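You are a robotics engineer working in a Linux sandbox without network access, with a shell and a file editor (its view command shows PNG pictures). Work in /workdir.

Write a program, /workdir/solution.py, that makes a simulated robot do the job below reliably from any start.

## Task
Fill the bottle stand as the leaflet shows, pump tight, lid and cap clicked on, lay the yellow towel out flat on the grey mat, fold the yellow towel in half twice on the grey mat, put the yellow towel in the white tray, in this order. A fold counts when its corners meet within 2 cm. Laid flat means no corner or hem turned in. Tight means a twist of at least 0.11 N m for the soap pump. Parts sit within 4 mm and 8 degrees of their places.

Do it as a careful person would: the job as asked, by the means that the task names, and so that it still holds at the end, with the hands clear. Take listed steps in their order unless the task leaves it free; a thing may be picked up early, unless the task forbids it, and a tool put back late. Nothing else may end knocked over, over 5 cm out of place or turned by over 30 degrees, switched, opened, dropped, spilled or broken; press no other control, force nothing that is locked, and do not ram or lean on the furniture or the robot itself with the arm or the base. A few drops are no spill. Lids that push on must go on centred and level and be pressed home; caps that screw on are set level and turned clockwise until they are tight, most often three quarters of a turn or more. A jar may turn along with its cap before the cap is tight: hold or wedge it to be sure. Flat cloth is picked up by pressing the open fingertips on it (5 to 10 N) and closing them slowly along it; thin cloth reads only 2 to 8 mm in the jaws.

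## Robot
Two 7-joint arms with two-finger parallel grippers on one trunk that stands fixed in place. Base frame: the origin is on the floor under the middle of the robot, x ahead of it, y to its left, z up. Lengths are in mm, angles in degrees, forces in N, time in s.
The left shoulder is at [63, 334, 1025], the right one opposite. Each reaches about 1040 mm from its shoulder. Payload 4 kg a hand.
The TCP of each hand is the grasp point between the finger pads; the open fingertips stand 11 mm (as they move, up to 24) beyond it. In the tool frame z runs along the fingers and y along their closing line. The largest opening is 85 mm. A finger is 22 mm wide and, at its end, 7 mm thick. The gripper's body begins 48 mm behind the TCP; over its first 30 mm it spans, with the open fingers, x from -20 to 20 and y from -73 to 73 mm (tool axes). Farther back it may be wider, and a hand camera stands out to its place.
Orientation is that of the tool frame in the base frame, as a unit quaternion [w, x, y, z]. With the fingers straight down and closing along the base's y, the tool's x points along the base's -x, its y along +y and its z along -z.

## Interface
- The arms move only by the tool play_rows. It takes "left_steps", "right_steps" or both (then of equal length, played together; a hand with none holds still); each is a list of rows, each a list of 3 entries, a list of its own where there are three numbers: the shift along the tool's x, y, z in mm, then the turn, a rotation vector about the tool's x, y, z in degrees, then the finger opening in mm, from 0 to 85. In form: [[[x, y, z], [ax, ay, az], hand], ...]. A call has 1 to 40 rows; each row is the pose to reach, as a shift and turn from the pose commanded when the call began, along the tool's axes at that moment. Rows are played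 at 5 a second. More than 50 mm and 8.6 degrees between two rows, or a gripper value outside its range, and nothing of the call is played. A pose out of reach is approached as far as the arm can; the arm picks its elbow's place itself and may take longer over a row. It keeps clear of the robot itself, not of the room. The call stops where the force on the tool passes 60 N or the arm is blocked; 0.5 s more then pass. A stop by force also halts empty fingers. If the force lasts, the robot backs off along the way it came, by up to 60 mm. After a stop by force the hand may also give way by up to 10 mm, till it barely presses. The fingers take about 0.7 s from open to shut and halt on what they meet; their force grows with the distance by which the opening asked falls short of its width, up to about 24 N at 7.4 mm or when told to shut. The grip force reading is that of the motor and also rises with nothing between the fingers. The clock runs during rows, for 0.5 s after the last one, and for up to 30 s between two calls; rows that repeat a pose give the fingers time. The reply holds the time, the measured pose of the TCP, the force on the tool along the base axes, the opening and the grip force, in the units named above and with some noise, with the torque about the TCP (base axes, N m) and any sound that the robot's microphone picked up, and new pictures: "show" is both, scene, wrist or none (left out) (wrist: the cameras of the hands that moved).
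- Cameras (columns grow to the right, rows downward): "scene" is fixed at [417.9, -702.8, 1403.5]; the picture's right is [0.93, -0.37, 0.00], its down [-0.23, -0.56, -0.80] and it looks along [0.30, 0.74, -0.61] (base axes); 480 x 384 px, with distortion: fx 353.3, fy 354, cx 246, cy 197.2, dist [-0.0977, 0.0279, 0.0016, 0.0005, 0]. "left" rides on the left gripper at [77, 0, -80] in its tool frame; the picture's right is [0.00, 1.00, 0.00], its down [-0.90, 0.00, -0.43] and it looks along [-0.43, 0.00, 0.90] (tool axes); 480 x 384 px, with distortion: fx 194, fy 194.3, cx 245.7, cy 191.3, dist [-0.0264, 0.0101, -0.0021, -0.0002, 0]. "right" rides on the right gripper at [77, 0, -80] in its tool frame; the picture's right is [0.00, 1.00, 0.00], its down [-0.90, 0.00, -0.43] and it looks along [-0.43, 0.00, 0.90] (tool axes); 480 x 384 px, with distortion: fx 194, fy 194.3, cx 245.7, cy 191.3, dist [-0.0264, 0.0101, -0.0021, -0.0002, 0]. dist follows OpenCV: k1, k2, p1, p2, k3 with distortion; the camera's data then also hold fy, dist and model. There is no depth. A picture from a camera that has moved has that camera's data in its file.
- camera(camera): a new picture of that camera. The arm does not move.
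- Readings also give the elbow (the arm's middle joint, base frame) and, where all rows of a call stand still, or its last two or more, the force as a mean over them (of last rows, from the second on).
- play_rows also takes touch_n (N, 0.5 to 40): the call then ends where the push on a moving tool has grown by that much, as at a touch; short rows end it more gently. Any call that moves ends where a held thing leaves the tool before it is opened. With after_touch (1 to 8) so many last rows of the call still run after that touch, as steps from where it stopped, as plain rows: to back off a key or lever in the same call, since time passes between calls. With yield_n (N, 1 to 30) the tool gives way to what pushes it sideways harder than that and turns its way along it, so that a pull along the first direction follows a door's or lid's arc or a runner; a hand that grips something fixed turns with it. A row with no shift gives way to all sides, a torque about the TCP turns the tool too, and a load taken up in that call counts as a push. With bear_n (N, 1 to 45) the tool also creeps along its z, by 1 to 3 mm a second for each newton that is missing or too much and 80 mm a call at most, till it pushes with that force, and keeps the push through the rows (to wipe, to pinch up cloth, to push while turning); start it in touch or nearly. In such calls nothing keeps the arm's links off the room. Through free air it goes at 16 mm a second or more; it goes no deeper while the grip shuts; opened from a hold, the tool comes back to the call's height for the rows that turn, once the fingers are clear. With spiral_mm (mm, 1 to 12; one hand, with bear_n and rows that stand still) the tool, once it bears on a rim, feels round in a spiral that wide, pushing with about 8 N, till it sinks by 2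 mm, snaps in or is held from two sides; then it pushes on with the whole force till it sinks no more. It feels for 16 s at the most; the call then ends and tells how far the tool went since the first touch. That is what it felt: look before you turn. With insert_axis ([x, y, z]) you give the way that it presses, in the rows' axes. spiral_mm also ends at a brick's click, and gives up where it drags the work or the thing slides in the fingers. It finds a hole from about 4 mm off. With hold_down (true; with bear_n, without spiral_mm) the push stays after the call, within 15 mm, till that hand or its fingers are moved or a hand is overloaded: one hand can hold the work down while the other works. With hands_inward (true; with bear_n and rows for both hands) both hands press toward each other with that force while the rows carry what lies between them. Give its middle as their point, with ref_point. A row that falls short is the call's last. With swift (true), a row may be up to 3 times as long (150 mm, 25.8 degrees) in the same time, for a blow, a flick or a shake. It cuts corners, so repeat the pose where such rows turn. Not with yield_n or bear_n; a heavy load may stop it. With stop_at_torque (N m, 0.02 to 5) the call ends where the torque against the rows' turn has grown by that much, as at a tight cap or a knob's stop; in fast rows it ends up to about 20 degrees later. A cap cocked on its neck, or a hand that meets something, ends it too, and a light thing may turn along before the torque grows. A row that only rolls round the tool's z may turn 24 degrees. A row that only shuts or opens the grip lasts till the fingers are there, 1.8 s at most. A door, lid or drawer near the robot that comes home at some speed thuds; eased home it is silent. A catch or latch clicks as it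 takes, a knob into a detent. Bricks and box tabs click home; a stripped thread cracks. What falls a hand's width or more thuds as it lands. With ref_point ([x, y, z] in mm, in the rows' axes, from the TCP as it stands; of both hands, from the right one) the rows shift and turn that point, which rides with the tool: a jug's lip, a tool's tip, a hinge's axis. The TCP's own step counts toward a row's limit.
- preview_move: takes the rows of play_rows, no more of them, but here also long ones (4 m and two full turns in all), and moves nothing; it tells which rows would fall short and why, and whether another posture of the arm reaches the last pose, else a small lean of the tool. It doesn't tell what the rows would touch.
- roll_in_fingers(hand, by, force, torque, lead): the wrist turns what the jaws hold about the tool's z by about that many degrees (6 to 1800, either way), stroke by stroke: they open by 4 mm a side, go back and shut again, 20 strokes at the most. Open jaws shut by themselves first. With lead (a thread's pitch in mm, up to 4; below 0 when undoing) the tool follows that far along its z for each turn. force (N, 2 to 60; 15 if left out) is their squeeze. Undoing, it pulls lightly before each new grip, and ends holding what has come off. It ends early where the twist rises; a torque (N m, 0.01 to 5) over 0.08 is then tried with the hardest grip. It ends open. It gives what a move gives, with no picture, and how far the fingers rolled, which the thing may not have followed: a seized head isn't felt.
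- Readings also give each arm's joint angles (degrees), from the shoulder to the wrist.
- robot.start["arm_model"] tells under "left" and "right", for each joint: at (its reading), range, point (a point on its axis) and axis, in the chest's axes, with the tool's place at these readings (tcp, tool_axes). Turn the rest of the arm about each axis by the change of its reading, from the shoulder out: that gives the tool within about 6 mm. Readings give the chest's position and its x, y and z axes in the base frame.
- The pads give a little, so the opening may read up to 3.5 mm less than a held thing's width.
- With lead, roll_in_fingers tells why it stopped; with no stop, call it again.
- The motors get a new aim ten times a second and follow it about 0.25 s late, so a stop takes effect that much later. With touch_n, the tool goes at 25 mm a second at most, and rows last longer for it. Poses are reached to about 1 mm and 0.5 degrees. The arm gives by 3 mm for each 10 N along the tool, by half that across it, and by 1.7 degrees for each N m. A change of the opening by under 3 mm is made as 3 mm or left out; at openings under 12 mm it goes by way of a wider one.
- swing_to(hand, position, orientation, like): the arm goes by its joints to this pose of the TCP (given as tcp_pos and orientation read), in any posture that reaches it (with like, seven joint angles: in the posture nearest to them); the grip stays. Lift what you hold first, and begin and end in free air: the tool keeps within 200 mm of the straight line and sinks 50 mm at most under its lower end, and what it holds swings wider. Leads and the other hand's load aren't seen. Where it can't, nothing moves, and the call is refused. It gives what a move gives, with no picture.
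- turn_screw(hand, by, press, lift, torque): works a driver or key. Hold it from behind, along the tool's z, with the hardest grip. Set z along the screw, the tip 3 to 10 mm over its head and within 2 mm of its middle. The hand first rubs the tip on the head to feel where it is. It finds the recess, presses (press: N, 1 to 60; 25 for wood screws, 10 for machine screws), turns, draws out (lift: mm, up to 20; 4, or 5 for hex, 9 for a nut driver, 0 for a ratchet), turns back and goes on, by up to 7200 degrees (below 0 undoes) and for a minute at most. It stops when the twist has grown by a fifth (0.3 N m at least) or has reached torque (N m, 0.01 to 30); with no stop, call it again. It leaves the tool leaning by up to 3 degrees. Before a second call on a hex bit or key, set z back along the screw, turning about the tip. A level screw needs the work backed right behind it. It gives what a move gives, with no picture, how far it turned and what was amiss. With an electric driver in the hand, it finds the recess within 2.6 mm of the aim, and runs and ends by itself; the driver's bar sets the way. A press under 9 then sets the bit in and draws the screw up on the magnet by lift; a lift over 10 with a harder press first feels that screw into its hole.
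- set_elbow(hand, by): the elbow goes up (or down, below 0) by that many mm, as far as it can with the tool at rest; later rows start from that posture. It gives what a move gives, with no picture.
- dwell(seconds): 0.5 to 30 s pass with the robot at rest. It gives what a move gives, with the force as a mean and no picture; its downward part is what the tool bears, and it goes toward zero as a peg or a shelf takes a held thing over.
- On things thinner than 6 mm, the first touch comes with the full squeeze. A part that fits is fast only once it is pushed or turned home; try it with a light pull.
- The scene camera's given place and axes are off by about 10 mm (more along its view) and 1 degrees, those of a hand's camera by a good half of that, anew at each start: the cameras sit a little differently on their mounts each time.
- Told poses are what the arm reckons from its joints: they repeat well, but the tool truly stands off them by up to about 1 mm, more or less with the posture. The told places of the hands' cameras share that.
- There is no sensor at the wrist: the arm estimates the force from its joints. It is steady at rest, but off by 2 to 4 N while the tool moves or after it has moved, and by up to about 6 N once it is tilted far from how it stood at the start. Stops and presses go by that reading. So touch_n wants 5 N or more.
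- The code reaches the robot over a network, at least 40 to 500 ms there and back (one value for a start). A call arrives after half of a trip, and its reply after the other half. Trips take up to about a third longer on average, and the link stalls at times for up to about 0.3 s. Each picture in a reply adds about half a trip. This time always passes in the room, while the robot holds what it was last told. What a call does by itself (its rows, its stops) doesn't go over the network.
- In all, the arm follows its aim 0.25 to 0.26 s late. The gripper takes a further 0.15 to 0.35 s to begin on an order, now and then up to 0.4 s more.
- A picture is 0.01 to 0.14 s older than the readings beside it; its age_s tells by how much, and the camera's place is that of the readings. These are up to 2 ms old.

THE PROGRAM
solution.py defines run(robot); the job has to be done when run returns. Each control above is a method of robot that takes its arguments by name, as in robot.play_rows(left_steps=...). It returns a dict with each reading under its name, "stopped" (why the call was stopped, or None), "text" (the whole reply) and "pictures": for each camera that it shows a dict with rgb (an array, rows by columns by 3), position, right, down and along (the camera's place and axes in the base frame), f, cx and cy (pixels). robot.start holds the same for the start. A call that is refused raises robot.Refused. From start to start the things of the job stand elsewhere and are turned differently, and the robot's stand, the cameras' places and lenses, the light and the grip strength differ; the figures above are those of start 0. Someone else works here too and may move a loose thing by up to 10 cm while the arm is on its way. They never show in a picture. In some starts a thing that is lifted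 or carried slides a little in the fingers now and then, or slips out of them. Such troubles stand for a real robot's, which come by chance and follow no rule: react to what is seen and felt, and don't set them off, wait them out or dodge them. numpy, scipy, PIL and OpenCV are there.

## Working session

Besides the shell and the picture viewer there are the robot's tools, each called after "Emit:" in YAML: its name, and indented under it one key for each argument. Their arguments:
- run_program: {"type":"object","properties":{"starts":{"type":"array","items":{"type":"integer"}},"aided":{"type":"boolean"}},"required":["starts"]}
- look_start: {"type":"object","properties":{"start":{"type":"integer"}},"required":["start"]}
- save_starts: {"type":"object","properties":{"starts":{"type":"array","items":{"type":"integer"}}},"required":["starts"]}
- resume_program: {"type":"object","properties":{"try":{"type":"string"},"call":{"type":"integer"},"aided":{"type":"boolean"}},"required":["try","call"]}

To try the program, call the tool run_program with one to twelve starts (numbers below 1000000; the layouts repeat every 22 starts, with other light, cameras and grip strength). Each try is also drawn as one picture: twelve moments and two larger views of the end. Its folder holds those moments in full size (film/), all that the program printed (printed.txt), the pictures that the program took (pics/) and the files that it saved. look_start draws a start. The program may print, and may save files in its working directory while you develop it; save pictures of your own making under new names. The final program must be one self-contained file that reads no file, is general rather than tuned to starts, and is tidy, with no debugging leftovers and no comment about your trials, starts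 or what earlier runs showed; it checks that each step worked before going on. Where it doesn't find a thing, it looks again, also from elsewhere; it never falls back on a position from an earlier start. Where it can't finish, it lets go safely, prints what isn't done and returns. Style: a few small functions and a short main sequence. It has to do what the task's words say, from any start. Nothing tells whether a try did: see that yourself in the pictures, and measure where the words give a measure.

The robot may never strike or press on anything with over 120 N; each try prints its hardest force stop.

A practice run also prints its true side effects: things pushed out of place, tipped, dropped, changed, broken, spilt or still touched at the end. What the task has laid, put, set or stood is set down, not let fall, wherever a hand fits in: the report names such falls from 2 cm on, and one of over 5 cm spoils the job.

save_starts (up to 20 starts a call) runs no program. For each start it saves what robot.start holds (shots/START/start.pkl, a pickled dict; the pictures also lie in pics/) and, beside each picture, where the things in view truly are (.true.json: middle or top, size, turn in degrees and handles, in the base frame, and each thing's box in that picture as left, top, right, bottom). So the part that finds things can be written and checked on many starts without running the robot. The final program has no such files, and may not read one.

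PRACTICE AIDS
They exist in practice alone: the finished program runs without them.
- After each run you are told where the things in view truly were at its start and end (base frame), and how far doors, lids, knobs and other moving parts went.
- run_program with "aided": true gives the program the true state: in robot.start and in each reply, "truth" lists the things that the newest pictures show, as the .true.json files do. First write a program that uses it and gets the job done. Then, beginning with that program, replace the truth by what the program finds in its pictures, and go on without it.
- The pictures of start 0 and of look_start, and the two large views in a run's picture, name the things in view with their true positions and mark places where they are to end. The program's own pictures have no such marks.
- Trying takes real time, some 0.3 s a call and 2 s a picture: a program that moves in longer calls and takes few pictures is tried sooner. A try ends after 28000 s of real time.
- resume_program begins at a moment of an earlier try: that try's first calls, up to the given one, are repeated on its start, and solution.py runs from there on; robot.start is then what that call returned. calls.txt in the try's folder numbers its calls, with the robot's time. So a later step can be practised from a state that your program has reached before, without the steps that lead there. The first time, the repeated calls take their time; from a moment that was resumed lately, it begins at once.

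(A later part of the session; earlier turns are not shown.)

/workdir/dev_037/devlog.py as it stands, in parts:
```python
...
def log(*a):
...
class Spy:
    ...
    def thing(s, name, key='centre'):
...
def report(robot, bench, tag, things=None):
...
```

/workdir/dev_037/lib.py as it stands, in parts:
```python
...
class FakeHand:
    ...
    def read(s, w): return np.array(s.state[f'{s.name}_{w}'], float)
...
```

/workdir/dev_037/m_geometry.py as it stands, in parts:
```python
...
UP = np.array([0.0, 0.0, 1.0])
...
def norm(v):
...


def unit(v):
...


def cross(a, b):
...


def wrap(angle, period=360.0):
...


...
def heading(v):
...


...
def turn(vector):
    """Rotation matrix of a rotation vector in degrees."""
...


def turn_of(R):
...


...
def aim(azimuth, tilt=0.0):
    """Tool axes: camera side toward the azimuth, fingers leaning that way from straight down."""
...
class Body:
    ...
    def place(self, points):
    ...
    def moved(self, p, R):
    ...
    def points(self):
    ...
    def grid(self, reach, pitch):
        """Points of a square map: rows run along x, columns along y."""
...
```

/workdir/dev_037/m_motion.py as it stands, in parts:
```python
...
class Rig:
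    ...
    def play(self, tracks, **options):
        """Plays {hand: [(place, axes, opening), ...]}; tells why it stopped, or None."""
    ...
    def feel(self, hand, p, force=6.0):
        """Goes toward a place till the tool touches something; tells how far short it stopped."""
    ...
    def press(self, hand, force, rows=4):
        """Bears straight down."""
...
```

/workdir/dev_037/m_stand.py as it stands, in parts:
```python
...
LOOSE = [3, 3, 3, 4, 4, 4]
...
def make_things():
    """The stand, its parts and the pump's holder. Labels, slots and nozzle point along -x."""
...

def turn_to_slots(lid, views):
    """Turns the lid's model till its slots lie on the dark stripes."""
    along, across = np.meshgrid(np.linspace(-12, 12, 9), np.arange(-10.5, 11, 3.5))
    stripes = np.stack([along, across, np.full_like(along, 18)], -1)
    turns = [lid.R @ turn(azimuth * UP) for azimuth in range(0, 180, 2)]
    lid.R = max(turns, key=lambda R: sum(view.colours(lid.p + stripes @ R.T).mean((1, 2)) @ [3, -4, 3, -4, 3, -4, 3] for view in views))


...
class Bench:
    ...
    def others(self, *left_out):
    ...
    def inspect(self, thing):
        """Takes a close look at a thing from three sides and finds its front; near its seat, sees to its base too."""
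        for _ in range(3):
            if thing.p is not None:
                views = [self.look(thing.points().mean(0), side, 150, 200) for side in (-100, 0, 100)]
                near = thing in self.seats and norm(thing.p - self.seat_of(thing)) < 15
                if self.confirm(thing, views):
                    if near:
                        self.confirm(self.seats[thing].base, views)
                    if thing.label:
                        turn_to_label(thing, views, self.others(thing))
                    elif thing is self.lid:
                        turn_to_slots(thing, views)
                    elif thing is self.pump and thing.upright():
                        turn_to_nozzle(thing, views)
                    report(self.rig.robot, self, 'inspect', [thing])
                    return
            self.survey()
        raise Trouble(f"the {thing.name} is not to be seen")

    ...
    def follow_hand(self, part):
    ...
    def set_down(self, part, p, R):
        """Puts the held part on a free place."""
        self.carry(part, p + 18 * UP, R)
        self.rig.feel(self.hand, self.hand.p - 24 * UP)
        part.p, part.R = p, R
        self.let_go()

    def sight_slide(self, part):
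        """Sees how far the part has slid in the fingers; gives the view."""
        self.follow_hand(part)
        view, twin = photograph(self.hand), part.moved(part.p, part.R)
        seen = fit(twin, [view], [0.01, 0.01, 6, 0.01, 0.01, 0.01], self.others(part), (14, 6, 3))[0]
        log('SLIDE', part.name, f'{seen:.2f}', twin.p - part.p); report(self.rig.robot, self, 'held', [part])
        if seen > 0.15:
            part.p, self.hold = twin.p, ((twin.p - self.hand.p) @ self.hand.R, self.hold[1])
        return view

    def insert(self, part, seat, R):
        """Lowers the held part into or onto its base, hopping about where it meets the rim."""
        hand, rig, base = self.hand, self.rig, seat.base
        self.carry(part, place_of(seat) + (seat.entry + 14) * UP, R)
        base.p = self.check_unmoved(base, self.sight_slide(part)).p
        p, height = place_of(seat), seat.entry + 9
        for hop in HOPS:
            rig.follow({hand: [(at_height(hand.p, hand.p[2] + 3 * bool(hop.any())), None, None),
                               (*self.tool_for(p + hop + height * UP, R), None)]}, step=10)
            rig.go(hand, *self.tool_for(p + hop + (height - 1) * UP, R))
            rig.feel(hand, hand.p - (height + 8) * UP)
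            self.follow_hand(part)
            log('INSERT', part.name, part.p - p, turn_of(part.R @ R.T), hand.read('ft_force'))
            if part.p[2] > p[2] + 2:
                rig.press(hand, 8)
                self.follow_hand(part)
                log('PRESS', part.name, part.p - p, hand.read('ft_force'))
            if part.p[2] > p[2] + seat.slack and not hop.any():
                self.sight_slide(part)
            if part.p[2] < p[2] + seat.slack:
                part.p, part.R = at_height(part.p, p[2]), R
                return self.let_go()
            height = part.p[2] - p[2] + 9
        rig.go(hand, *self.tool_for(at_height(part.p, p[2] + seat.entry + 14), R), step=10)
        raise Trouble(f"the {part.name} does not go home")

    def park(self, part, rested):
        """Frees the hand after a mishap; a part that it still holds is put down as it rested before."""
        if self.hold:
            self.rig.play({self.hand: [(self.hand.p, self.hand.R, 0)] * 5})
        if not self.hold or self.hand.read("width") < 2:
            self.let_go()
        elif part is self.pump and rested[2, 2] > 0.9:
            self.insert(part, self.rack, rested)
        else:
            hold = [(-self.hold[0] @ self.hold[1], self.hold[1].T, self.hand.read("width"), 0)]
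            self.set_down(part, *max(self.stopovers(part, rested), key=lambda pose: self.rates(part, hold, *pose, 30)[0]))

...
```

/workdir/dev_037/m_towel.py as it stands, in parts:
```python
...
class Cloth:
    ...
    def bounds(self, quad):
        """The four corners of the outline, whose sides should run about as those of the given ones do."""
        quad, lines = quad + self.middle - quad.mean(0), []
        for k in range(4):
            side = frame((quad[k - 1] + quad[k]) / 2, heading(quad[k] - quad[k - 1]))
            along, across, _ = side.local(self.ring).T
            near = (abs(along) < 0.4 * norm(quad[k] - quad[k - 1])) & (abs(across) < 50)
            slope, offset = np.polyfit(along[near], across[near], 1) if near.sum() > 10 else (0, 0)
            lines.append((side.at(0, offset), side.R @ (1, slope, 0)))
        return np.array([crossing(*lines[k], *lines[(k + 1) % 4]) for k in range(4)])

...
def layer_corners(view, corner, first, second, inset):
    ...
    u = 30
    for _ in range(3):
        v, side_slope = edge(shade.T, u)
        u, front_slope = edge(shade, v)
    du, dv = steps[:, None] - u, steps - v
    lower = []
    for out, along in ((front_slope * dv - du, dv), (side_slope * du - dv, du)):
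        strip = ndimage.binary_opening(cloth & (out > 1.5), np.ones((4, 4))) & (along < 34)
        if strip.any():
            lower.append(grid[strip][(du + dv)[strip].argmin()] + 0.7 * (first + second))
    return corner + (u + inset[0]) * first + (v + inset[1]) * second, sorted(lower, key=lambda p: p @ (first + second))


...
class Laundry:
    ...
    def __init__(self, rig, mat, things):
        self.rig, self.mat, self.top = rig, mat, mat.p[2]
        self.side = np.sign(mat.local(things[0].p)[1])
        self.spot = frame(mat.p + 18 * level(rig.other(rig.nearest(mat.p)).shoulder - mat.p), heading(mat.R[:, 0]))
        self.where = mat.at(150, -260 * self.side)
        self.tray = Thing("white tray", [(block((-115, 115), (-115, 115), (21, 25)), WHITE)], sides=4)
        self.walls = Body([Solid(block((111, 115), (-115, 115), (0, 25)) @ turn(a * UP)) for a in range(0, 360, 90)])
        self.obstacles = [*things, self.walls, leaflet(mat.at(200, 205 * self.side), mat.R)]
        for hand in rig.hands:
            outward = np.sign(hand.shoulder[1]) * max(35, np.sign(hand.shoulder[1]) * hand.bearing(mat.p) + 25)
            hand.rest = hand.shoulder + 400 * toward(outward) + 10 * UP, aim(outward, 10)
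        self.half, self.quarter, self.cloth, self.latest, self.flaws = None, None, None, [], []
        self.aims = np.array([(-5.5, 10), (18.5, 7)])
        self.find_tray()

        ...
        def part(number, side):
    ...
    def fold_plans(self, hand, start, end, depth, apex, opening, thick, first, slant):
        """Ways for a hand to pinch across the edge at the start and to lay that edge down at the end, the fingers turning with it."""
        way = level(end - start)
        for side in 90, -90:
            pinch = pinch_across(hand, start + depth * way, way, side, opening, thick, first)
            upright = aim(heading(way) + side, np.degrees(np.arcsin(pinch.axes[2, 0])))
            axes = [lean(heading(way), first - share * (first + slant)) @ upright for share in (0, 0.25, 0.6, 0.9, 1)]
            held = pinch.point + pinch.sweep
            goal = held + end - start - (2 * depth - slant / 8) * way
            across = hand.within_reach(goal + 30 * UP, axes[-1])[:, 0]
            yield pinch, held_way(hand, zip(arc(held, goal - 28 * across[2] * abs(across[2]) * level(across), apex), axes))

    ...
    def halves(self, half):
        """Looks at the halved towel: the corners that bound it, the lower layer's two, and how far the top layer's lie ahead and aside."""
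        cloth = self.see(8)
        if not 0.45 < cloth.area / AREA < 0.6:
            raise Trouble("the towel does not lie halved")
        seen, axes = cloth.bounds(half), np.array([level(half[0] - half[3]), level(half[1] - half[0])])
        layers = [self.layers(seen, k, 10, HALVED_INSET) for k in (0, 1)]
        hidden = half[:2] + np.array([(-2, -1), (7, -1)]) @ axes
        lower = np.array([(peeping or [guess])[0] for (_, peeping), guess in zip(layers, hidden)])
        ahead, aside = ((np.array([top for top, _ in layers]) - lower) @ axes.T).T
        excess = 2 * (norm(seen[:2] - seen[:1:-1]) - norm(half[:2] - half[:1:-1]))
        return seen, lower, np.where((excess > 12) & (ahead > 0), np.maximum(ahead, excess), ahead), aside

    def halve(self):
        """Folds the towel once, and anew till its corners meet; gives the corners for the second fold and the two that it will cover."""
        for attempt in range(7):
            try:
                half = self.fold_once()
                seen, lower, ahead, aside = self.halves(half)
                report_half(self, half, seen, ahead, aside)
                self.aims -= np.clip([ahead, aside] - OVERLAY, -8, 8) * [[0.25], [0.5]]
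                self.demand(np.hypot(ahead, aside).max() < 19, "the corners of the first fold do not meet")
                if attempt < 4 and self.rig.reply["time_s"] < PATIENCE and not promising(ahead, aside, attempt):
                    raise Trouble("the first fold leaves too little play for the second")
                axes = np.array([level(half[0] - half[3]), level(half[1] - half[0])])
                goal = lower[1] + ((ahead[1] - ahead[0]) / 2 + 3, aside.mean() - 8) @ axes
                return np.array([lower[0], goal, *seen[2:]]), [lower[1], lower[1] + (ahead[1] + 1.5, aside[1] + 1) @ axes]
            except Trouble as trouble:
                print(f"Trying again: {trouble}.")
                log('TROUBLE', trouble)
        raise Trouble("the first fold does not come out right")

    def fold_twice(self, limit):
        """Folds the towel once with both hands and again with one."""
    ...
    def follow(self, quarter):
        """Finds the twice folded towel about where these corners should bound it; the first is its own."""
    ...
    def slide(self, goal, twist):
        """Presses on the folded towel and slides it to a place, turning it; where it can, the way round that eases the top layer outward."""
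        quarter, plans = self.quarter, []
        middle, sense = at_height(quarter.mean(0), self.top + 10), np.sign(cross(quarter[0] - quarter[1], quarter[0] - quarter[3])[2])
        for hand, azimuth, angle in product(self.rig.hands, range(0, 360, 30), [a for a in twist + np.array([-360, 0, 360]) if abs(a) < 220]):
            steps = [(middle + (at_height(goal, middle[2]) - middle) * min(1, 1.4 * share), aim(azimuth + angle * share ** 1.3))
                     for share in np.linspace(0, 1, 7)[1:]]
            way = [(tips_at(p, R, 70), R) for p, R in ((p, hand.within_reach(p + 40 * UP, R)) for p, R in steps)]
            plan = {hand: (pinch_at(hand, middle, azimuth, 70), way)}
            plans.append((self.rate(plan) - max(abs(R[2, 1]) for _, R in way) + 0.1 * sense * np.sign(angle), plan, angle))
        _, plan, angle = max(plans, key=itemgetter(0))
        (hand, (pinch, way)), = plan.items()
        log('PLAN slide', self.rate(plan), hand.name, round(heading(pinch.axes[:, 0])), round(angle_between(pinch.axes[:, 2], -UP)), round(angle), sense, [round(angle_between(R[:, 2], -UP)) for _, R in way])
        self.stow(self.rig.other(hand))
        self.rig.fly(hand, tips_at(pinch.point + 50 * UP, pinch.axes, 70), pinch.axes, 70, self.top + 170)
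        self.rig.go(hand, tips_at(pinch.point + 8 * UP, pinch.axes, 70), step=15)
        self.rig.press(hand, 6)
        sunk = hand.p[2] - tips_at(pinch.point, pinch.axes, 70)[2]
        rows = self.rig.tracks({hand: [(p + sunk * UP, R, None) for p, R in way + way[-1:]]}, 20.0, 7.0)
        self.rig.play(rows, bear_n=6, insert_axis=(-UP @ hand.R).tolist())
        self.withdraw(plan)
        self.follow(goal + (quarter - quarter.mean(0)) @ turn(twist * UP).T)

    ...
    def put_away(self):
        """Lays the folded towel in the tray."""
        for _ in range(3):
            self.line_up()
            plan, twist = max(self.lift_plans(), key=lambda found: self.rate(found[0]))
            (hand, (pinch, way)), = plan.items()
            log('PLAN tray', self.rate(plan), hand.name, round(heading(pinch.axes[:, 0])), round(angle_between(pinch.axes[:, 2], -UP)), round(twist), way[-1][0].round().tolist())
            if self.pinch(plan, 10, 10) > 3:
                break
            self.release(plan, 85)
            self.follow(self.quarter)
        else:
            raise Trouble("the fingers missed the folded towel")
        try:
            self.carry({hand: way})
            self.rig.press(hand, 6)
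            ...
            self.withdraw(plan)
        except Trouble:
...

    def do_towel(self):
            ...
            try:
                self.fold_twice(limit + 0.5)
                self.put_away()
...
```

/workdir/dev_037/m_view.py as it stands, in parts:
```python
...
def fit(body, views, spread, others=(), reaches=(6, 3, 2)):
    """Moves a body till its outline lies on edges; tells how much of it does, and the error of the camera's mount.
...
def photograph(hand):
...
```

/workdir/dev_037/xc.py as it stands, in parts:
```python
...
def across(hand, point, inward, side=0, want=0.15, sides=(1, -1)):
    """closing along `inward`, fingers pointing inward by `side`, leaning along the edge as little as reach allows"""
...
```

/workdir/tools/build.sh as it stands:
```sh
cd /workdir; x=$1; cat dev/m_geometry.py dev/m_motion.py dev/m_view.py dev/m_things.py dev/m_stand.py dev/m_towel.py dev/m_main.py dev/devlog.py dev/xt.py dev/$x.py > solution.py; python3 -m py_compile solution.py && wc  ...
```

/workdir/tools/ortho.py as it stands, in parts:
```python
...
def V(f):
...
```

```bash
cd /workdir; cat dev/lib.py | sed -n 1,30p | cut -c1-200; grep -n "def report" -A14 dev/devlog.py | cut -c1-220; sed -n 29,66p dev/m_view.py
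```

```text
import glob, json, pickle, sys, os, types
import numpy as np
from scipy.spatial.transform import Rotation
def load(*mods):
    ns = {}
    exec(compile(''.join(open(f'/workdir/dev/m_{m}.py').read() for m in mods), 'sol', 'exec'), ns)
    np.set_printoptions(precision=1, suppress=True, linewidth=200)
    return ns
def shot(n):
    s = pickle.load(open(f'/workdir/shots/{n}/start.pkl', 'rb'))
    T = {}
    for cam in ('scene', 'left', 'right'):
        for t in json.load(open(f'/workdir/shots/{n}/pics/000_{cam}.true.json'))['things']:
            T.setdefault(t['name'], {}).update(t)
    return s, T
def pics(run):
    out = {}
    for l in open(f'/workdir/runs/{run}/log.txt'):
        if l.startswith('PIC'):
            _, n, cam, tag = l.rstrip().split(' ', 3)
            out[cam, tag] = f'/workdir/runs/{run}/v/{int(n):03d}_{cam}.pkl'
    return out
def pk(f): return pickle.load(open(f, 'rb'))
class FakeHand:
    def __init__(s, name, state, mount=np.zeros(6), gain=np.ones(3)): s.name, s.state, s.mount, s.gain = name, state, mount, gain
    def read(s, w): return np.array(s.state[f'{s.name}_{w}'], float)
    def pose(s): return s.read('tcp_pos'), Rotation.from_quat(np.roll(s.read('orientation'), -1)).as_matrix()
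def view_of(ns, f, mount=np.zeros(6), gain=np.ones(3)):
    d = pk(f); v = ns['View'](d['pic'], None if d['cam'] == 'scene' else FakeHand(d['cam'], d['state'], mount, gain)); v.truth = d['truth']; v.file = f
    return v
42:def report(robot, bench, tag, things=None):
43-    for t in things or bench.things:
44-        k = robot.T.get(t.name)
45-        if k is None or t.p is None: log('TRUTH', tag, t.name, 'missing', t.p, k); continue
46-        q = t.local(t.points()); c = t.place((q.min(0) + q.max(0)) / 2)
47-        log('TRUTH', tag, t.name, 'err', c - k['centre'], 'yaw', wrap(heading(t.R[:, 0]) - k['yaw'] - 90), 'true', k['centre'], k['yaw'], k['tilt'])
class View:
    """A picture, with the place and lens of its camera and the fingers that stand in it."""

    def __init__(self, picture, hand=None):
        self.rgb = (picture["rgb"] * (hand.gain if hand else 1.0)).astype(np.float32)
        self.told = np.array(picture["position"], float), np.array([picture[k] for k in ("right", "down", "along")], float).T
        self.focus = np.array([picture["f"], picture["fy"]])
        self.centre = np.array([picture["cx"], picture["cy"]])
        self.dist = np.array(picture["dist"], float)
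        self.fingers = hand and Body(finger_solids(int(np.clip(hand.read("width"), 0, 85))), *hand.pose())
        self.mounted(hand.mount if hand else np.zeros(6))

    def mounted(self, mount):
        """Corrects the camera's place by a shift and a turn in its own axes."""
        position, axes = self.told
        self.position, self.axes = position + axes @ mount[:3], axes @ turn(mount[3:])
        return self

    def project(self, points):
        local = (points - self.position) @ self.axes
        x, y = np.moveaxis(np.clip(local[..., :2] / np.maximum(local[..., 2:], 1.0), -1.6, 1.6), -1, 0)
        k1, k2, p1, p2, k3 = self.dist
        r2 = x * x + y * y
        radial = 1 + r2 * (k1 + r2 * (k2 + r2 * k3))
        return self.centre + self.focus * np.stack([x * radial + 2 * p1 * x * y + p2 * (r2 + 2 * x * x),
                                                    y * radial + 2 * p2 * x * y + p1 * (r2 + 2 * y * y)], -1)

    def inside(self, pixels):
        return ((pixels > 1) & (pixels < np.array(self.rgb.shape[1::-1]) - 2)).all(-1)

    def shows(self, points, others=()):
        """Which points lie in the picture, hidden neither by the fingers nor by other bodies."""
        shown = self.inside(self.project(points))
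        for body in filter(None, [self.fingers, *others]):
            shown &= ~body.hides(self.position, points)
        return shown

    def read(self, pixels):
```

```bash
cd /workdir; cat > tools/pv.py <<'EOF'
import sys,re,collections; sys.path.insert(0,'/workdir/tools')
from ortho import *
globals().update(ns)
from multiprocessing import Pool
def cases():
  for p in sorted(glob.glob('/workdir/runs/03[67]_start*/log.txt')):
    cam=None
    for l in open(p):
        if ' camera ' in l: cam=int(l.split()[0][1:])
        if l.startswith('TRUTH held'):
            m=re.match(r'TRUTH held (.*) err (\[.*?\]) yaw (\S+) true (\[.*?\]) (\S+) (\S+)',l)
            if m and float(m[6])<2: yield p[:-7],cam,m[1],eval(m[4]),float(m[5])+90
def one(c):
    d,cam,name,centre,yaw=c
    v=V(glob.glob(d+f'v/{cam:03d}_*.pkl')[0]); t=next(t for t in make_things() if t.name==name)
    R=turn(yaw*UP); q=t.moved(np.zeros(3),np.eye(3)).points(); p=np.array(centre)-R@((q.min(0)+q.max(0))/2)
    hp,hR=v.fingers.p,v.fingers.R; out=[]
    for angle in range(-30,31,3):
        T=turn(angle*hR[:,1]); twin=t.moved(hp+T@(p-hp)+3*UP,T@R)
        out.append(fit(twin,[v],[1,1,6,0.01,0.01,0.01],(),(10,4,2))[0])
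    return name,d[-13:],np.array(out)
if __name__=='__main__':
    B=collections.defaultdict(list)
    for name,d,o in Pool(8).map(one,list(cases())): B[name].append(o)
    for name,o in B.items():
        o=np.array(o); print(name,len(o),'best',(o.argmax(1)*3-30).tolist()); print('   mean',(o.mean(0)*100).round().astype(int).tolist())
EOF
time python3 tools/pv.py; cat > /tmp/e.py <<'EOF'
import sys; sys.path.insert(0,'/workdir/tools')
from ortho import *
globals().update(ns)
vs=[V(f'/workdir/runs/037_start128/v/{n}_right.pkl') for n in (208,210,212)]
t=make_things()[1]; z=unit([29.1,95.7,0]); R=np.c_[-UP,cross(z,-UP),z]; t.p,t.R=np.array([593.3,-510.8,768.8]),R
for k in range(2):
    print(fit(t,vs,LOOSE)[0],t.p,t.R[:,2])
    m=t.place(t.solids[0].points.mean(0)); H=turn(180*UP); t.p,t.R=m+H@(t.p-m),H@t.R
EOF
python3 /tmp/e.py
```

```text
freshener jar 17 best [6, 3, 3, 0, -3, 3, -24, -18, 0, 0, 0, 3, 6, 0, 0, -12, 3]
   mean [34, 32, 29, 27, 33, 38, 54, 59, 65, 72, 76, 75, 73, 70, 65, 58, 49, 44, 37, 34, 27]
gargle bottle 16 best [9, 0, 6, 3, 3, 3, 3, 3, 3, 3, -15, 6, 24, 3, 3, 3]
   mean [7, 9, 10, 16, 20, 29, 30, 30, 30, 30, 39, 50, 42, 40, 35, 34, 30, 22, 18, 14, 15]
soap bottle 14 best [0, 3, 0, 3, 3, 3, 3, 3, 3, 3, 0, 3, 3, 3]
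   mean [24, 25, 26, 29, 28, 29, 31, 37, 46, 56, 73, 75, 59, 29, 22, 19, 16, 14, 11, 11, 9]
soap pump 28 best [-6, 0, -3, -12, -3, -15, -3, 21, 15, -6, -3, 0, -3, -6, -21, -3, -6, 3, 0, 3, 9, 0, 0, 21, 21, 0, -3, -15]
   mean [22, 23, 23, 26, 30, 36, 40, 42, 45, 48, 48, 44, 43, 41, 39, 38, 37, 35, 33, 30, 27]
vented lid 15 best [0, -24, 0, -18, 0, -30, -18, -3, 9, 3, 3, 0, 12, 9, -3]
   mean [43, 41, 37, 32, 34, 40, 41, 43, 45, 53, 53, 54, 52, 51, 42, 42, 33, 23, 20, 19, 19]
dosing cap 14 best [9, -6, 0, 3, 6, 3, -3, 3, -3, -6, -6, 0, 3, 3]
   mean [41, 46, 46, 55, 64, 78, 86, 90, 93, 94, 95, 96, 94, 91, 87, 80, 73, 65, 58, 51, 40]
0.7904411764705882 [ 593.3 -510.5  767.8] [0.3 1.  0. ]
0.9259259259259259 [ 619.1 -425.8  768.3] [-0.3 -1.  -0. ]
real	1m21.055s
user	2m37.695s
sys	0m0.436s
```

```bash
cd /workdir; grep -H "^TRUTH held" runs/0[23]*_start*/log.txt | awk '{t=$NF; if (t>=3) print}' | sed 's/runs.//; s/.log.txt:TRUTH held//' | cut -c1-130; grep -h "^TRUTH held" runs/0[23]*_start*/log.txt | wc -l
```

```text
022_start34 soap pump err [-0.5 -2.5 15.5] yaw 7.94 true [660.0, 458.0, 901.0] 142.0 5
022_start34 soap pump err [-0.7 -2.2 15.5] yaw 8.08 true [663.0, 458.0, 829.0] 142.0 4
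036_start104 soap bottle err [ 8.8 -7.  27.1] yaw 0.2 true [751.0, 502.0, 806.0] -90.0 12
036_start104 soap pump err [-1.9 -2.6  1.2] yaw 2.71 true [650.0, 416.0, 903.0] -123.0 3
036_start104 soap pump err [ 0.1 -0.3  0. ] yaw 0.9 true [647.0, 411.0, 916.0] -91.0 3
036_start104 soap pump err [ 0.3 -0.3 -4. ] yaw -0.99 true [764.0, 446.0, 928.0] -89.0 3
036_start105 soap pump err [-0.5  0.9 -5.9] yaw -1.05 true [750.0, 477.0, 929.0] -89.0 4
036_start105 soap pump err [-0.4  1.1  0.7] yaw -0.98 true [751.0, 478.0, 895.0] -89.0 3
036_start106 soap bottle err [ 1.7 -0.3  6.1] yaw 0.1 true [806.0, -268.0, 824.0] -135.0 3
036_start106 dosing cap err [ 0.4 -0.1 -0.9] yaw 148.02 true [714.0, -365.0, 861.0] 77.0 3
156
```

```bash
cd /workdir; python3 - <<'EOF'
def edit(p,pairs):
    s=open(p).read()
    for a,b in pairs:
        assert s.count(a)==1,(s.count(a),a); s=s.replace(a,b)
    open(p,'w').write(s)
s=open('dev/m_stand.py').read()
old=s[s.index("    def sight_slide(self, part):"):s.index("    def insert(self, part, seat, R):")]
edit('dev/m_stand.py',[(old,'''    def sight_slide(self, part, pivots=(0,)):
        """Sees how far the part has slid in the fingers, and by which of the given angles it has pivoted; gives the view."""
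        self.follow_hand(part)
        hand, view, best = self.hand, photograph(self.hand), (0.15, part)
        for angle in pivots:
            R = turn(angle * hand.R[:, 1])
            twin = part.moved(hand.p + R @ (part.p - hand.p), R @ part.R)
            seen = fit(twin, [view], [0.01, 0.01, 6, 0.01, 0.01, 0.01], self.others(part), (14, 6, 3))[0]
            best = max(best, (seen - 0.2 * bool(angle), twin), key=itemgetter(0))
        log('SLIDE', part.name, f'{best[0]:.2f}', best[1].p - part.p, turn_of(best[1].R @ part.R.T)); report(self.rig.robot, self, 'held', [part])
        part.p, part.R = best[1].p, best[1].R
        self.hold = (part.p - hand.p) @ hand.R, hand.R.T @ part.R
        return view

'''),
("""        else:
            hold = [(-self.hold[0]""","""        else:
            self.sight_slide(part, range(-33, 34, 3) if part.label else [0])
            hold = [(-self.hold[0]"""),
("self.rig.feel(self.hand, self.hand.p - 24 * UP)","self.rig.feel(self.hand, self.hand.p - 32 * UP)"),
("""def turn_to_slots(""",'''def turn_to_neck(bottle, views, others):
    """Turns a lying bottle's model end for end if the views show its neck at the other end."""
    middle, half_turn = bottle.place(bottle.solids[0].points.mean(0)), turn(180 * UP)
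    twins = bottle.moved(bottle.p, bottle.R), bottle.moved(middle + half_turn @ (bottle.p - middle), half_turn @ bottle.R)
    twin = max(twins, key=lambda twin: fit(twin, views, LOOSE, others)[0])
    bottle.p, bottle.R = twin.p, twin.R


def turn_to_slots('''),
("""                    if thing.label:
                        turn_to_label""","""                    if thing.label and thing.R[2, 2] < 0.3:
                        turn_to_neck(thing, views, self.others(thing))
                    if thing.label:
                        turn_to_label"""),
])
edit('dev/m_towel.py',[
("""        quad, lines = quad + self.middle - quad.mean(0), []
""","""        course = np.diff(self.ring[::6], axis=0) @ (1, 1j, 0)
        twist = wrap(np.angle((course ** 4).sum(), deg=True) / 4 - heading(quad[1] - quad[0]), 90)
        quad, lines = self.middle + (quad - quad.mean(0)) @ turn(twist * UP).T, []
"""),
("self.follow(goal + (quarter - quarter.mean(0)) @ turn(twist * UP).T)","self.follow(goal + (quarter - quarter.mean(0)) @ turn(0.87 * angle * UP).T)"),
("""        if strip.any():
            lower.append(grid[strip][(du + dv)[strip].argmin()] + 0.7 * (first + second))
""","""        tip = np.unravel_index(np.where(strip, du + dv, np.inf).argmin(), strip.shape)
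        if strip.any() and (out[tip] > 9 or np.broadcast_to(along, strip.shape)[tip] < 20):
            lower.append(grid[tip] + 0.7 * (first + second))
"""),
("""        lower = np.array([(peeping or [guess])[0] for (_, peeping), guess in zip(layers, hidden)])
""","""        lower = np.array([next((p for p in peeping if norm((p - guess)[:2]) < 12), guess) for (_, peeping), guess in zip(layers, hidden)])
"""),
("np.array([(-2, -1), (7, -1)])","np.array([(-2.5, -1), (8, -0.5)])"),
])
EOF
python3 tools/lc.py 034,035,036,037 2>&1 | tail -14; grep -A9 "PLAN slide" runs/037_start117/log.txt runs/037_start116/log.txt -h | grep -v "^#.*swift\|camera" | cut -c1-175
```

```text
Q 034_21:129 [ 15. -51.] [[-1.0, 2.0], [4.0, -12.0]]
T 034_3:214 [-14.  -7.] [[1.0, 9.0]]
1 035_21:216 [ 31. -13.] [[-30.0, 16.0]]
T 035_25:224 [20. 54.] [[1.0, 1.0], [1.0, 1.0]]
1 037_111:153 [-3. -1.] [[-0.0, 18.0]]
10 73 0 [0.2 0.8] [1.5 1.3]
10low 82 0 [0.1 0.9] [1.3 1.3]
11 73 1 [ 0.  -0.3] [1.6 1.2]
11low 18 2 [-0.1  0.1] [0.8 1.1]
Q0 39 1 [ 0.3 -0.4] [1.2 1.5]
Q0low 52 1 [-0.9 -0. ] [1.  1.1]
T0 29 2 [-0.5  0.5] [1.2 1.2]
T0low 36 1 [0.2 0.5] [1.8 1.2]
PLAN slide 0.3 left -30 24 116 -1.0 [20, 16, 14, 10, 10, 10]
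#205 t=496.0 rt=1348 play_rows {} | l n=3 p=[815.9, -11.7, 780.7] w=70.4 gf=0.4 F=[-1.3, 1.2, 1.6] Tz=-0.02 q=[26, 73, 14, 33, -19, 51, 14]
#206 t=497.6 rt=1356 play_rows {'bear_n': 6, 'insert_axis': [-0.41, 0.0, 0.91]} | l n=4 p=[816.3, -11.6, 776.4] w=70.8 gf=0.5 F=[-2.8, 2.4, 3.6] Tz=0.04 q=[26, 73, 13, 33, -19
#207 t=502.6 rt=1391 play_rows {'bear_n': 6, 'insert_axis': [-0.41, 0.0, 0.91]} | l n=21 p=[750.8, 18.8, 772.2] w=72.4 gf=0.9 F=[-0.4, 0.8, 4.3] Tz=-0.13 q=[31, 73, 30, 33, -3
#208 t=504.3 rt=1401 play_rows {} | l n=4 p=[749.6, 19.5, 839.9] w=69.5 gf=0.1 F=[-1.3, -0.1, 0.9] Tz=-0.09 q=[31, 69, 31, 28, -30, 76, -102]
--
PLAN slide 0.34 left -30 16 115 -1.0 [14, 12, 12, 10, 10, 10]
#347 t=840.6 rt=2308 play_rows {} | l n=3 p=[785.2, 0.2, 780.9] w=70.4 gf=0.5 F=[-0.4, 1.2, 0.7] Tz=0.05 q=[24, 74, 2, 28, -4, 62, 8]
#348 t=842.2 rt=2314 play_rows {'bear_n': 6, 'insert_axis': [-0.28, -0.0, 0.96]} | l n=4 p=[785.2, 0.5, 775.8] w=70.8 gf=0.8 F=[-0.7, 1.4, 3.3] Tz=0.15 q=[24, 74, 2, 28, -4, 6
#349 t=847.8 rt=2347 play_rows {'bear_n': 6, 'insert_axis': [-0.28, -0.0, 0.96]} | l n=21 p=[751.8, 18.7, 774.2] w=71.9 gf=1.8 F=[-2.7, 1.8, 5.8] Tz=-0.06 q=[29, 72, 19, 33, -
#350 t=849.7 rt=2353 play_rows {} | l n=4 p=[751.6, 18.9, 843.0] w=69.5 gf=0.1 F=[-1.9, -0.6, 0.7] Tz=0.11 q=[28, 68, 20, 28, -19, 75, -105]
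--
PLAN slide 0.34 left -30 16 111 -1.0 [14, 14, 12, 10, 10, 10]
#182 t=411.0 rt=1070 play_rows {} | l n=3 p=[783.1, -15.3, 780.3] w=70.4 gf=0.5 F=[-0.8, -1.0, 0.3] Tz=-0.03 q=[28, 75, 14, 25, -16, 64, 9]
#183 t=412.4 rt=1079 play_rows {'bear_n': 6, 'insert_axis': [-0.27, -0.0, 0.96]} | l n=4 p=[783.3, -15.6, 775.4] w=70.7 gf=1.0 F=[-1.5, 0.0, 4.6] Tz=-0.04 q=[28, 75, 14, 25, -
#184 t=417.1 rt=1111 play_rows {'bear_n': 6, 'insert_axis': [-0.28, 0.0, 0.96]} | l n=20 p=[752.7, 20.0, 770.9] w=72.4 gf=1.6 F=[0.4, -0.2, 4.8] Tz=-0.24 q=[30, 73, 28, 32, -2
#185 t=418.7 rt=1120 play_rows {} | l n=4 p=[751.7, 20.4, 837.5] w=70.4 gf=0.1 F=[-0.7, 0.2, 0.2] Tz=-0.03 q=[30, 70, 28, 28, -28, 76, -98]
```

```bash
cd /workdir; for d in runs/037_start*; do grep -A12 "PLAN tray" $d/log.txt | grep "^PLAN tray\|^PINCH\|^HELD" | tr '\n' ' ' | sed "s/^/${d#runs/037_} /; s/PLAN tray/\n  /g" | cut -c1-170; echo; done | grep -v "^$" | grep -v "^start[0-9]* $" ; grep -h "^FT " runs/037_start116/log.txt | cut -c1-260; python3 tools/zoom.py /tmp/z.png 3 150 480 037 116:200 116:202 116:204 137:135 137:137 137:139
```

```text
   0.37 right -121 8 -10 [600.0, -293.0, 775.0] PINCH {'right': 16.7} HELD {'right': (16.3, [2.9, 1.3, 8.5])} 
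   0.38 right -125 4 -4 [603.0, -291.0, 775.0] PINCH {'right': 17.2} HELD {'right': (16.9, [2.8, 1.4, 8.1])} 
   0.37 right -132 8 0 [595.0, -280.0, 775.0] PINCH {'right': 13.9} HELD {'right': (13.3, [2.7, 0.6, 7.7])} 
   0.37 right -121 8 -7 [607.0, -326.0, 775.0] PINCH {'right': 15.6} HELD {'right': (15.2, [3.0, 1.2, 6.0])} 
   0.37 right -124 8 -4 [606.0, -320.0, 775.0] PINCH {'right': 15.6} HELD {'right': (15.2, [4.3, 0.7, 10.4])} 
   0.38 right -123 4 -4 [605.0, -282.0, 774.0] PINCH {'right': 14.7} HELD {'right': (14.4, [2.5, 2.8, 9.7])} 
   0.38 right -126 4 -3 [602.0, -292.0, 775.0] PINCH {'right': 14.0} HELD {'right': (13.7, [2.3, 2.6, 9.5])} 
   0.4 right -152 0 -23 [149.0, -704.0, 775.0] PINCH {'right': 14.8} HELD {'right': (13.9, [0.6, -0.9, 10.0])} 
   0.4 right -119 0 -12 [588.0, -469.0, 775.0] PINCH {'right': 16.0} HELD {'right': (15.7, [3.1, 0.8, 8.2])} 
   0.4 right -119 0 -12 [587.0, -469.0, 775.0] PINCH {'right': 15.7} HELD {'right': (14.8, [3.6, 1.4, 8.9])} 
FT {"n": 204, "t": 459.5, "v": "-", "after": [[0, 0, 3], [20, -3, 3], [35, -6, 3], [21, -4, 17]], "before": [[0, 0, 3], [6, 2, 9], [18, -3, 10], [1, 2, 22]], "spread": 36, "got": [[21, -4], [34, -6]], "seen": 13, "quad": [[669.5, -168.6, 757.6], [686.1, -290.2
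```

View /tmp/z.png

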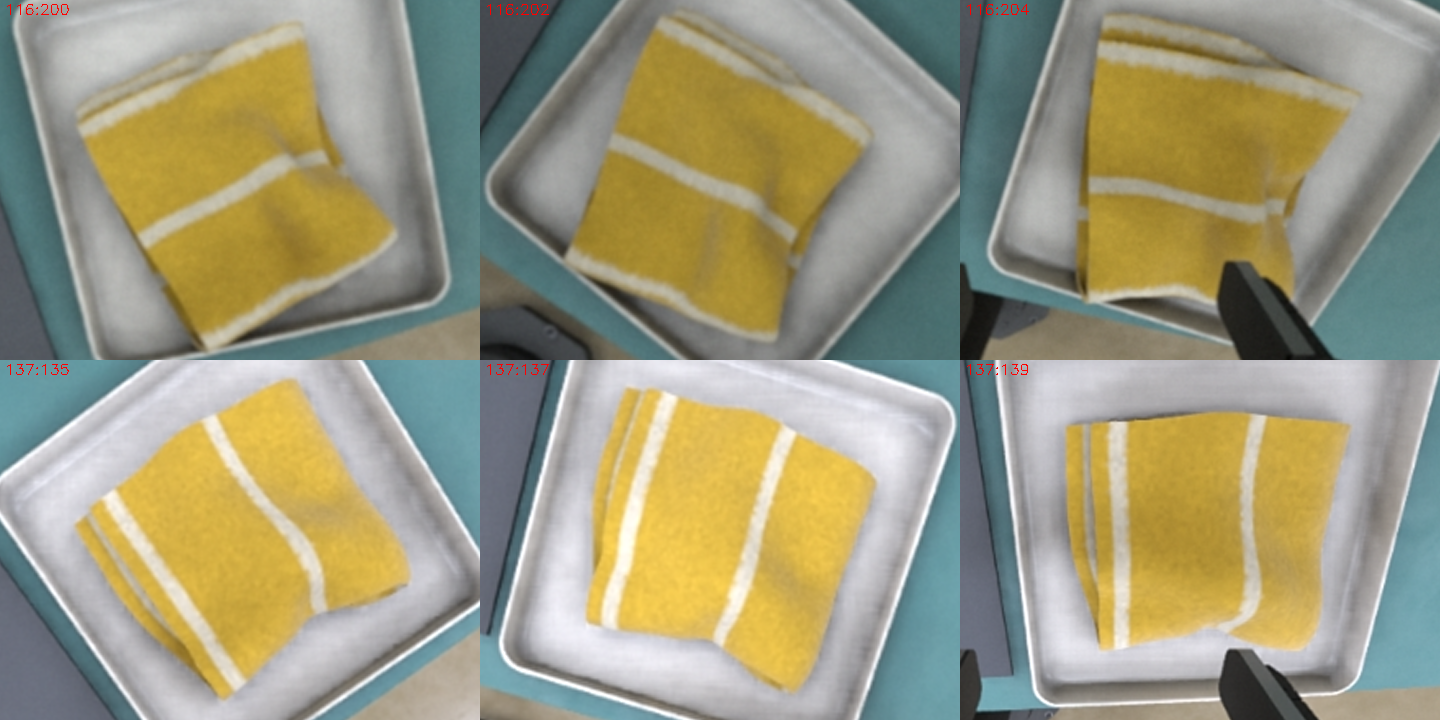

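```bash
cd /workdir; python3 - <<'EOF'
import glob,json,re,numpy as np,collections
G=collections.defaultdict(list)
for run in ('034','035','036','037'):
  for p in sorted(glob.glob(f'/workdir/runs/{run}_start*/log.txt')):
    st=int(p.split('start')[1][:-8])%22; lay='rot' if st in(18,21) else 'five' if st==5 else 'main'
    for l in open(p):
        if l[:3]=='F1 ':
            d=json.loads(l[3:]); a=np.array(d['after'])[:,:2]; q=np.array(d['quad']); aim=np.array(d['aim'])
            if aim.shape!=(2,2): continue
            t=np.array([a[2]-a[0],a[3]-a[1]]).T-aim
            h=lambda v:int(round(np.degrees(np.arctan2(v[1],v[0]))/45)*45)
            G[lay,h(q[0]-q[3]),h(q[1]-q[0])].append(t.ravel())
for k,v in sorted(G.items()):
    v=np.array(v); m=np.median(v,0); print(k,len(v),'median (ahead a,b; aside a,b)',m.round(1),'mad',(1.48*np.median(abs(v-m),0)).round(1))
EOF
```

```text
('five', 0, 90) 4 median (ahead a,b; aside a,b) [  9.  -11.7  -3.6   1.5] mad [2.1 4.9 0.1 1.5]
('main', 0, -90) 26 median (ahead a,b; aside a,b) [ 7.  -5.5 -6.5 -2.8] mad [ 5.2 10.9  1.7  1.9]
('main', 0, 90) 3 median (ahead a,b; aside a,b) [  5.5 -15.   -5.5   2. ] mad [1.5 1.5 3.  3. ]
('rot', -135, 135) 3 median (ahead a,b; aside a,b) [  7.5 -12.    0.5   7. ] mad [1.3 0.  4.4 1.5]
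```

```bash
cd /workdir; python3 - <<'EOF'
def edit(p,pairs):
    s=open(p).read()
    for a,b in pairs:
        assert s.count(a)>=1,(s.count(a),a); s=s.replace(a,b)
    open(p,'w').write(s)
edit('dev/m_towel.py',[
("np.array([(-5.5, 10), (18.5, 7)])","np.array([(-5.5, 7.5), (20.5, 7.5)])"),
("goal - 28 * across[2]","goal - 28 * bool(thick) * across[2]"),
("(ahead[1] - ahead[0]) / 2 + 3,","(ahead[1] - ahead[0]) / 2 + 1.5,"),
("self.fold_twice(limit + 0.5)","self.fold_twice(limit + 1.5)"),
("""        self.rig.press(hand, 6)
        sunk""","""        self.rig.press(hand, 7)
        sunk"""),
("self.rig.play(rows, bear_n=6,","self.rig.play(rows, bear_n=7,"),
])
EOF
cat > tools/seq.py <<'EOF'
import sys,re
run=sys.argv[1]
for n in sys.argv[2:]:
    out=[];t=0
    for l in open(f'/workdir/runs/{run}_start{n}/log.txt'):
        m=re.match(r'#\d+ t=([\d.]+)',l)
        if m: t=float(m[1])
        w=l.split()
        if l.startswith('SEEN'): out.append(f"[{w[1]}:{w[3]}]")
        elif l.startswith('PLAN') and w[1] in('lay','drag','unfold','fold','slide','tray'): out.append(w[1]+(f'{float(w[2]):.1f}' if w[1] in('lay','drag') else ''))
        elif l.startswith('PINCH'): out.append('w'+'/'.join(re.findall(r'\d+\.\d',l)))
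        elif l.startswith(('TROUBLE','DONE','UNHANDY')): out.append(f'**{" ".join(w[1:][-4:])} t{t:.0f}**')
    print(n,' '.join(out),'\n')
EOF
python3 tools/seq.py 037 111 112 113 114 116 117 119 121 124 137
```

```text
111 [39:0.38] drag1.1 w4.3 [51:0.98] fold w6.0/4.3 [75:0.50] **fold do not meet t163** [85:0.51] lay3.9 w4.8/4.3 w4.1 [107:0.83] lay2.5 w4.3/2.9 [124:1.03] fold w4.8/3.6 [148:0.50] **fold do not meet t322** [158:0.52] lay3.9 w4.1/8.4 w2.9 [180:0.95] lay2.2 w4.8/3.6 [197:0.90] lay2.5 w6.0/4.8 [214:1.02] fold w5.3/4.3 [238:0.50] fold w9.1 [255:0.25] **fold do not meet t564** [263:0.27] unfold w12.0 [275:0.29] unfold w7.9 [286:0.31] unfold w8.9 [297:0.52] lay4.1 w3.1/10.1 w0.0 w1.9 w2.9 [329:0.78] lay2.4 w4.3/4.3 [346:1.03] fold w4.3/4.3 [370:0.50] fold w8.9 [387:0.25] **fold do not meet t853** [395:0.26] unfold w10.8 [407:0.31] unfold w5.5 [418:0.26] unfold w6.7 [429:0.47] lay4.1 w10.8/4.3 w4.8 w4.8 w4.1 [461:0.93] 

112 [39:0.36] drag0.5 w8.0 [51:0.65] lay0.9 w7.6/6.1 [68:0.62] lay1.5 w4.4/7.6 w4.8 w6.1 w4.4 [100:0.85] lay2.2 w4.4/7.2 [117:0.88] lay2.0 w4.4/4.0 [134:0.89] lay2.3 w4.0/3.6 [151:1.03] fold w4.4/4.4 [175:0.51] fold w8.0 [192:0.28] **fold do not meet t487** [199:0.29] unfold w4.4 [209:0.29] unfold w6.1 [222:0.42] lay4.1 w0.0/10.4 w0.0 w0.0 w0.0 w8.0 w6.5 w4.0 **fingers missed the towel t618** [266:0.40] lay1.9 w7.2/4.4 [283:0.49] lay2.0 w4.4/6.5 [300:0.38] lay0.8 w4.4/7.2 w4.4 [322:0.73] lay2.5 w4.8/4.0 w4.8 w0.0 w2.5 [354:0.96] 

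113 [39:0.41] drag1.0 w4.2 [51:0.99] fold w4.6/4.6 [75:0.50] fold w10.3 [92:0.25] slide [105:0.24] tray w16.7 [118:0.19] **268.2 t268** [128:0.20] unfold w13.3 [140:0.24] unfold w6.8 [151:0.49] lay4.1 w0.0/8.4 w0.0 w0.0 w0.0 w5.3 w2.7 **fingers missed the towel t392** [190:0.44] drag0.5 w4.9 [202:0.37] drag0.5 w4.2 [214:0.17] drag0.6 w5.7 w2.7 [231:0.46] drag0.9 w6.5 w6.5 w3.4 [253:0.50] drag1.0 w4.9 w3.4 [270:0.58] drag0.9 w6.5 w6.1 w5.3 w4.6 [297:0.65] drag0.9 w5.3 w4.9 w4.2 [319:0.71] lay1.3 w4.6/8.0 w4.2 w2.7 [346:0.88] lay2.1 w6.8/4.9 **out of the fingers t802** [363:0.44] drag0.2 w5.7 w0.0 w0.0 w0.0 **fingers missed the towel t848** [388:0.40] drag0.8 w6.8 w4.2 [405:0.32] drag0.5 w7.2 w0.8 w0.0 w0.0 **fingers missed the towel t929** [430:0.32] drag0.5 w35.0 w6.1 w4.6 w0.0 **fingers missed the towel t975** [455:0.32] 

114 [39:0.36] drag1.0 w5.2 [51:0.82] lay2.5 w3.9/6.5 [68:1.03] fold w4.7/5.7 [92:0.52] **play for the second t211** [102:0.53] lay3.9 w4.7/4.4 w3.9 [124:0.92] lay2.5 w3.9/3.9 [141:1.04] fold w4.4/4.4 [165:0.51] **fold do not meet t373** [175:0.53] lay3.9 w6.5/6.0 w3.6 w0.0 w0.0 w0.0 **fingers missed the towel t433** [209:0.47] lay1.2 w7.5/7.3 [226:0.48] lay2.1 w8.8/6.0 w3.6 w3.1 [253:0.36] lay1.2 w4.4/15.1 w10.9 w6.8 w8.1 [285:0.45] lay1.9 w11.2/8.1 w2.9 w5.2 w3.6 [317:0.46] lay2.3 w4.7/0.5 w4.4 w0.0 w2.9 [349:0.89] lay2.5 w4.4/4.4 [366:1.03] fold w4.7/4.7 [390:0.51] fold w11.7 [408:0.25] slide [420:0.25] tray w17.2 [437:0.20] **949.9 t950** 

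116 [39:0.35] drag1.1 w4.4 [51:0.69] lay2.5 w4.4/4.1 [68:1.02] fold w4.4/5.3 [92:0.50] **play for the second t208** [102:0.51] lay3.9 w4.1/4.4 [119:0.84] lay2.2 w4.4/4.8 [135:1.03] fold w4.1/4.4 [159:0.51] fold w8.3 [177:0.25] slide [189:0.25] tray w13.9 [202:0.19] **459.5 t460** [208:0.20] unfold w7.1 [220:0.31] unfold w4.1 [230:0.31] unfold w7.7 [241:0.29] unfold w6.0 [252:0.55] lay4.1 w4.1/4.4 [269:0.82] lay2.5 w4.4/4.4 [286:1.03] fold w4.8/4.4 [310:0.52] **fold do not meet t710** [320:0.53] lay3.9 w10.0/4.1 w2.7 [342:0.86] lay2.5 w4.4/4.1 [359:1.04] 

117 [39:0.39] drag1.1 w0.0 w4.0 [56:0.99] fold w4.8/5.9 [81:0.49] fold w4.4 **layer of the towel t218** [97:0.49] lay3.9 w9.9/7.9 w2.9 w4.0 [124:0.84] lay2.2 w5.9/4.4 [141:0.91] lay2.3 w6.4/4.0 [158:1.02] fold w4.4/5.9 [182:0.50] fold w7.9 [200:0.26] slide [212:0.26] **towel is turned in t511** [217:0.28] unfold w6.4 [229:0.47] lay4.1 w11.7/0.0 w7.3 w4.0 w2.0 w2.9 [266:0.84] lay2.2 w7.9/4.0 [283:0.86] lay2.6 w4.4/4.4 [300:1.02] fold w4.8/4.8 [324:0.51] fold w12.1 [342:0.25] slide [354:0.25] **towel is turned in t856** [359:0.26] unfold w6.8 [371:0.51] lay4.1 w5.9/2.0 w5.3 w3.5 w0.0 w2.9 [408:0.85] 

119 [39:0.38] drag1.1 w0.0 w4.0 [56:0.99] fold w4.4/5.2 [80:0.49] fold w8.1 [97:0.25] slide [114:0.25] tray w15.6 [131:0.21] **fold do not meet t283** [137:0.22] unfold w12.3 [149:0.25] unfold w3.6 [159:0.24] unfold w9.6 [170:0.29] unfold w4.0 [180:0.29] lay1.2 w8.1/5.6 [197:0.29] drag0.9 w6.4 w4.0 [214:0.37] drag0.8 w4.8 w2.9 [233:0.43] drag0.7 w6.4 w4.0 [252:0.43] lay1.2 w2.3/2.9 [269:0.97] lay2.5 w3.6/5.2 [286:1.03] fold w4.4/4.0 [310:0.51] fold w7.2 [328:0.25] slide [340:0.25] tray w15.6 [353:0.18] **799.0 t799** 

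121 [39:0.37] drag0.6 w4.8 [51:0.81] lay1.3 w6.0/4.5 [68:1.00] fold w4.5/4.8 [92:0.50] fold w7.2 [111:0.27] **fold do not meet t258** [117:0.28] unfold w6.9 [129:0.49] lay4.1 w7.2/6.9 w6.9 w3.6 w4.5 [161:0.79] lay2.2 w4.5/3.6 [178:1.00] lay2.5 w4.5/2.7 [195:1.02] fold w4.5/6.0 [219:0.51] fold w7.2 [236:0.26] slide [249:0.25] tray w14.7 [262:0.20] **fold do not meet t594** [268:0.20] unfold w10.8 [280:0.23] unfold w3.6 [290:0.23] unfold w7.2 [301:0.26] unfold w3.6 [311:0.26] drag0.7 w8.7 [323:0.20] drag0.8 w3.9 [335:0.46] lay0.9 w6.3/7.2 w5.7 w4.8 w3.6 w4.8 w3.9 [377:0.43] lay1.4 w4.8/6.0 w3.3 w8.4 w7.2 **stopped: out of reach t888** [408:0.40] drag0.5 w4.8 w2.4 [425:0.39] drag0.6 w6.0 w3.9 [442:0.38] 

124 [39:0.37] drag0.7 w4.3 [51:0.79] lay2.3 w4.7/4.7 [68:0.96] lay2.4 w0.0/4.3 w4.7 [90:0.92] lay2.5 w3.9/4.3 [107:1.02] fold w4.3/4.3 [132:0.52] fold w7.4 [150:0.26] slide [162:0.25] tray w14.0 [175:0.21] **446.9 t447** [181:0.20] unfold w8.2 [193:0.30] unfold w2.7 [203:0.31] unfold w2.7 [213:0.31] unfold w3.5 [223:0.31] lay1.2 w2.3/7.0 [240:0.66] lay2.2 w0.0/3.9 w4.7 [261:0.98] lay2.5 w3.9/3.9 [278:1.02] fold w5.9/4.3 [302:0.51] **play for the second t758** [312:0.52] lay3.9 w3.9/5.5 w2.7 [334:0.77] 

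137 [39:0.42] drag1.1 w3.9 [50:0.81] lay2.5 w3.9/3.9 [67:1.03] fold w4.8/5.9 [91:0.51] fold w6.7 [108:0.27] slide [125:0.27] tray w16.0 [137:0.19] **299.9 t300** [143:0.19] unfold w13.7 [154:0.24] unfold w4.5 [164:0.25] unfold w5.3 [175:0.54] lay4.1 w0.0/5.9 w2.0 w2.0 w2.8 w3.9 [212:0.69] lay2.0 w3.9/4.5 [229:1.01] lay2.2 w4.5/4.8 [245:1.02] fold w3.9/3.9 [270:0.51] **play for the second t611** [280:0.53] lay3.9 w3.9/4.5 [297:0.96] lay2.5 w3.9/3.9 [314:1.03] fold w3.9/4.5 [339:0.51] fold w6.7 [356:0.26] slide [369:0.26] tray w15.7 [381:0.18] **852.7 t853** 
```

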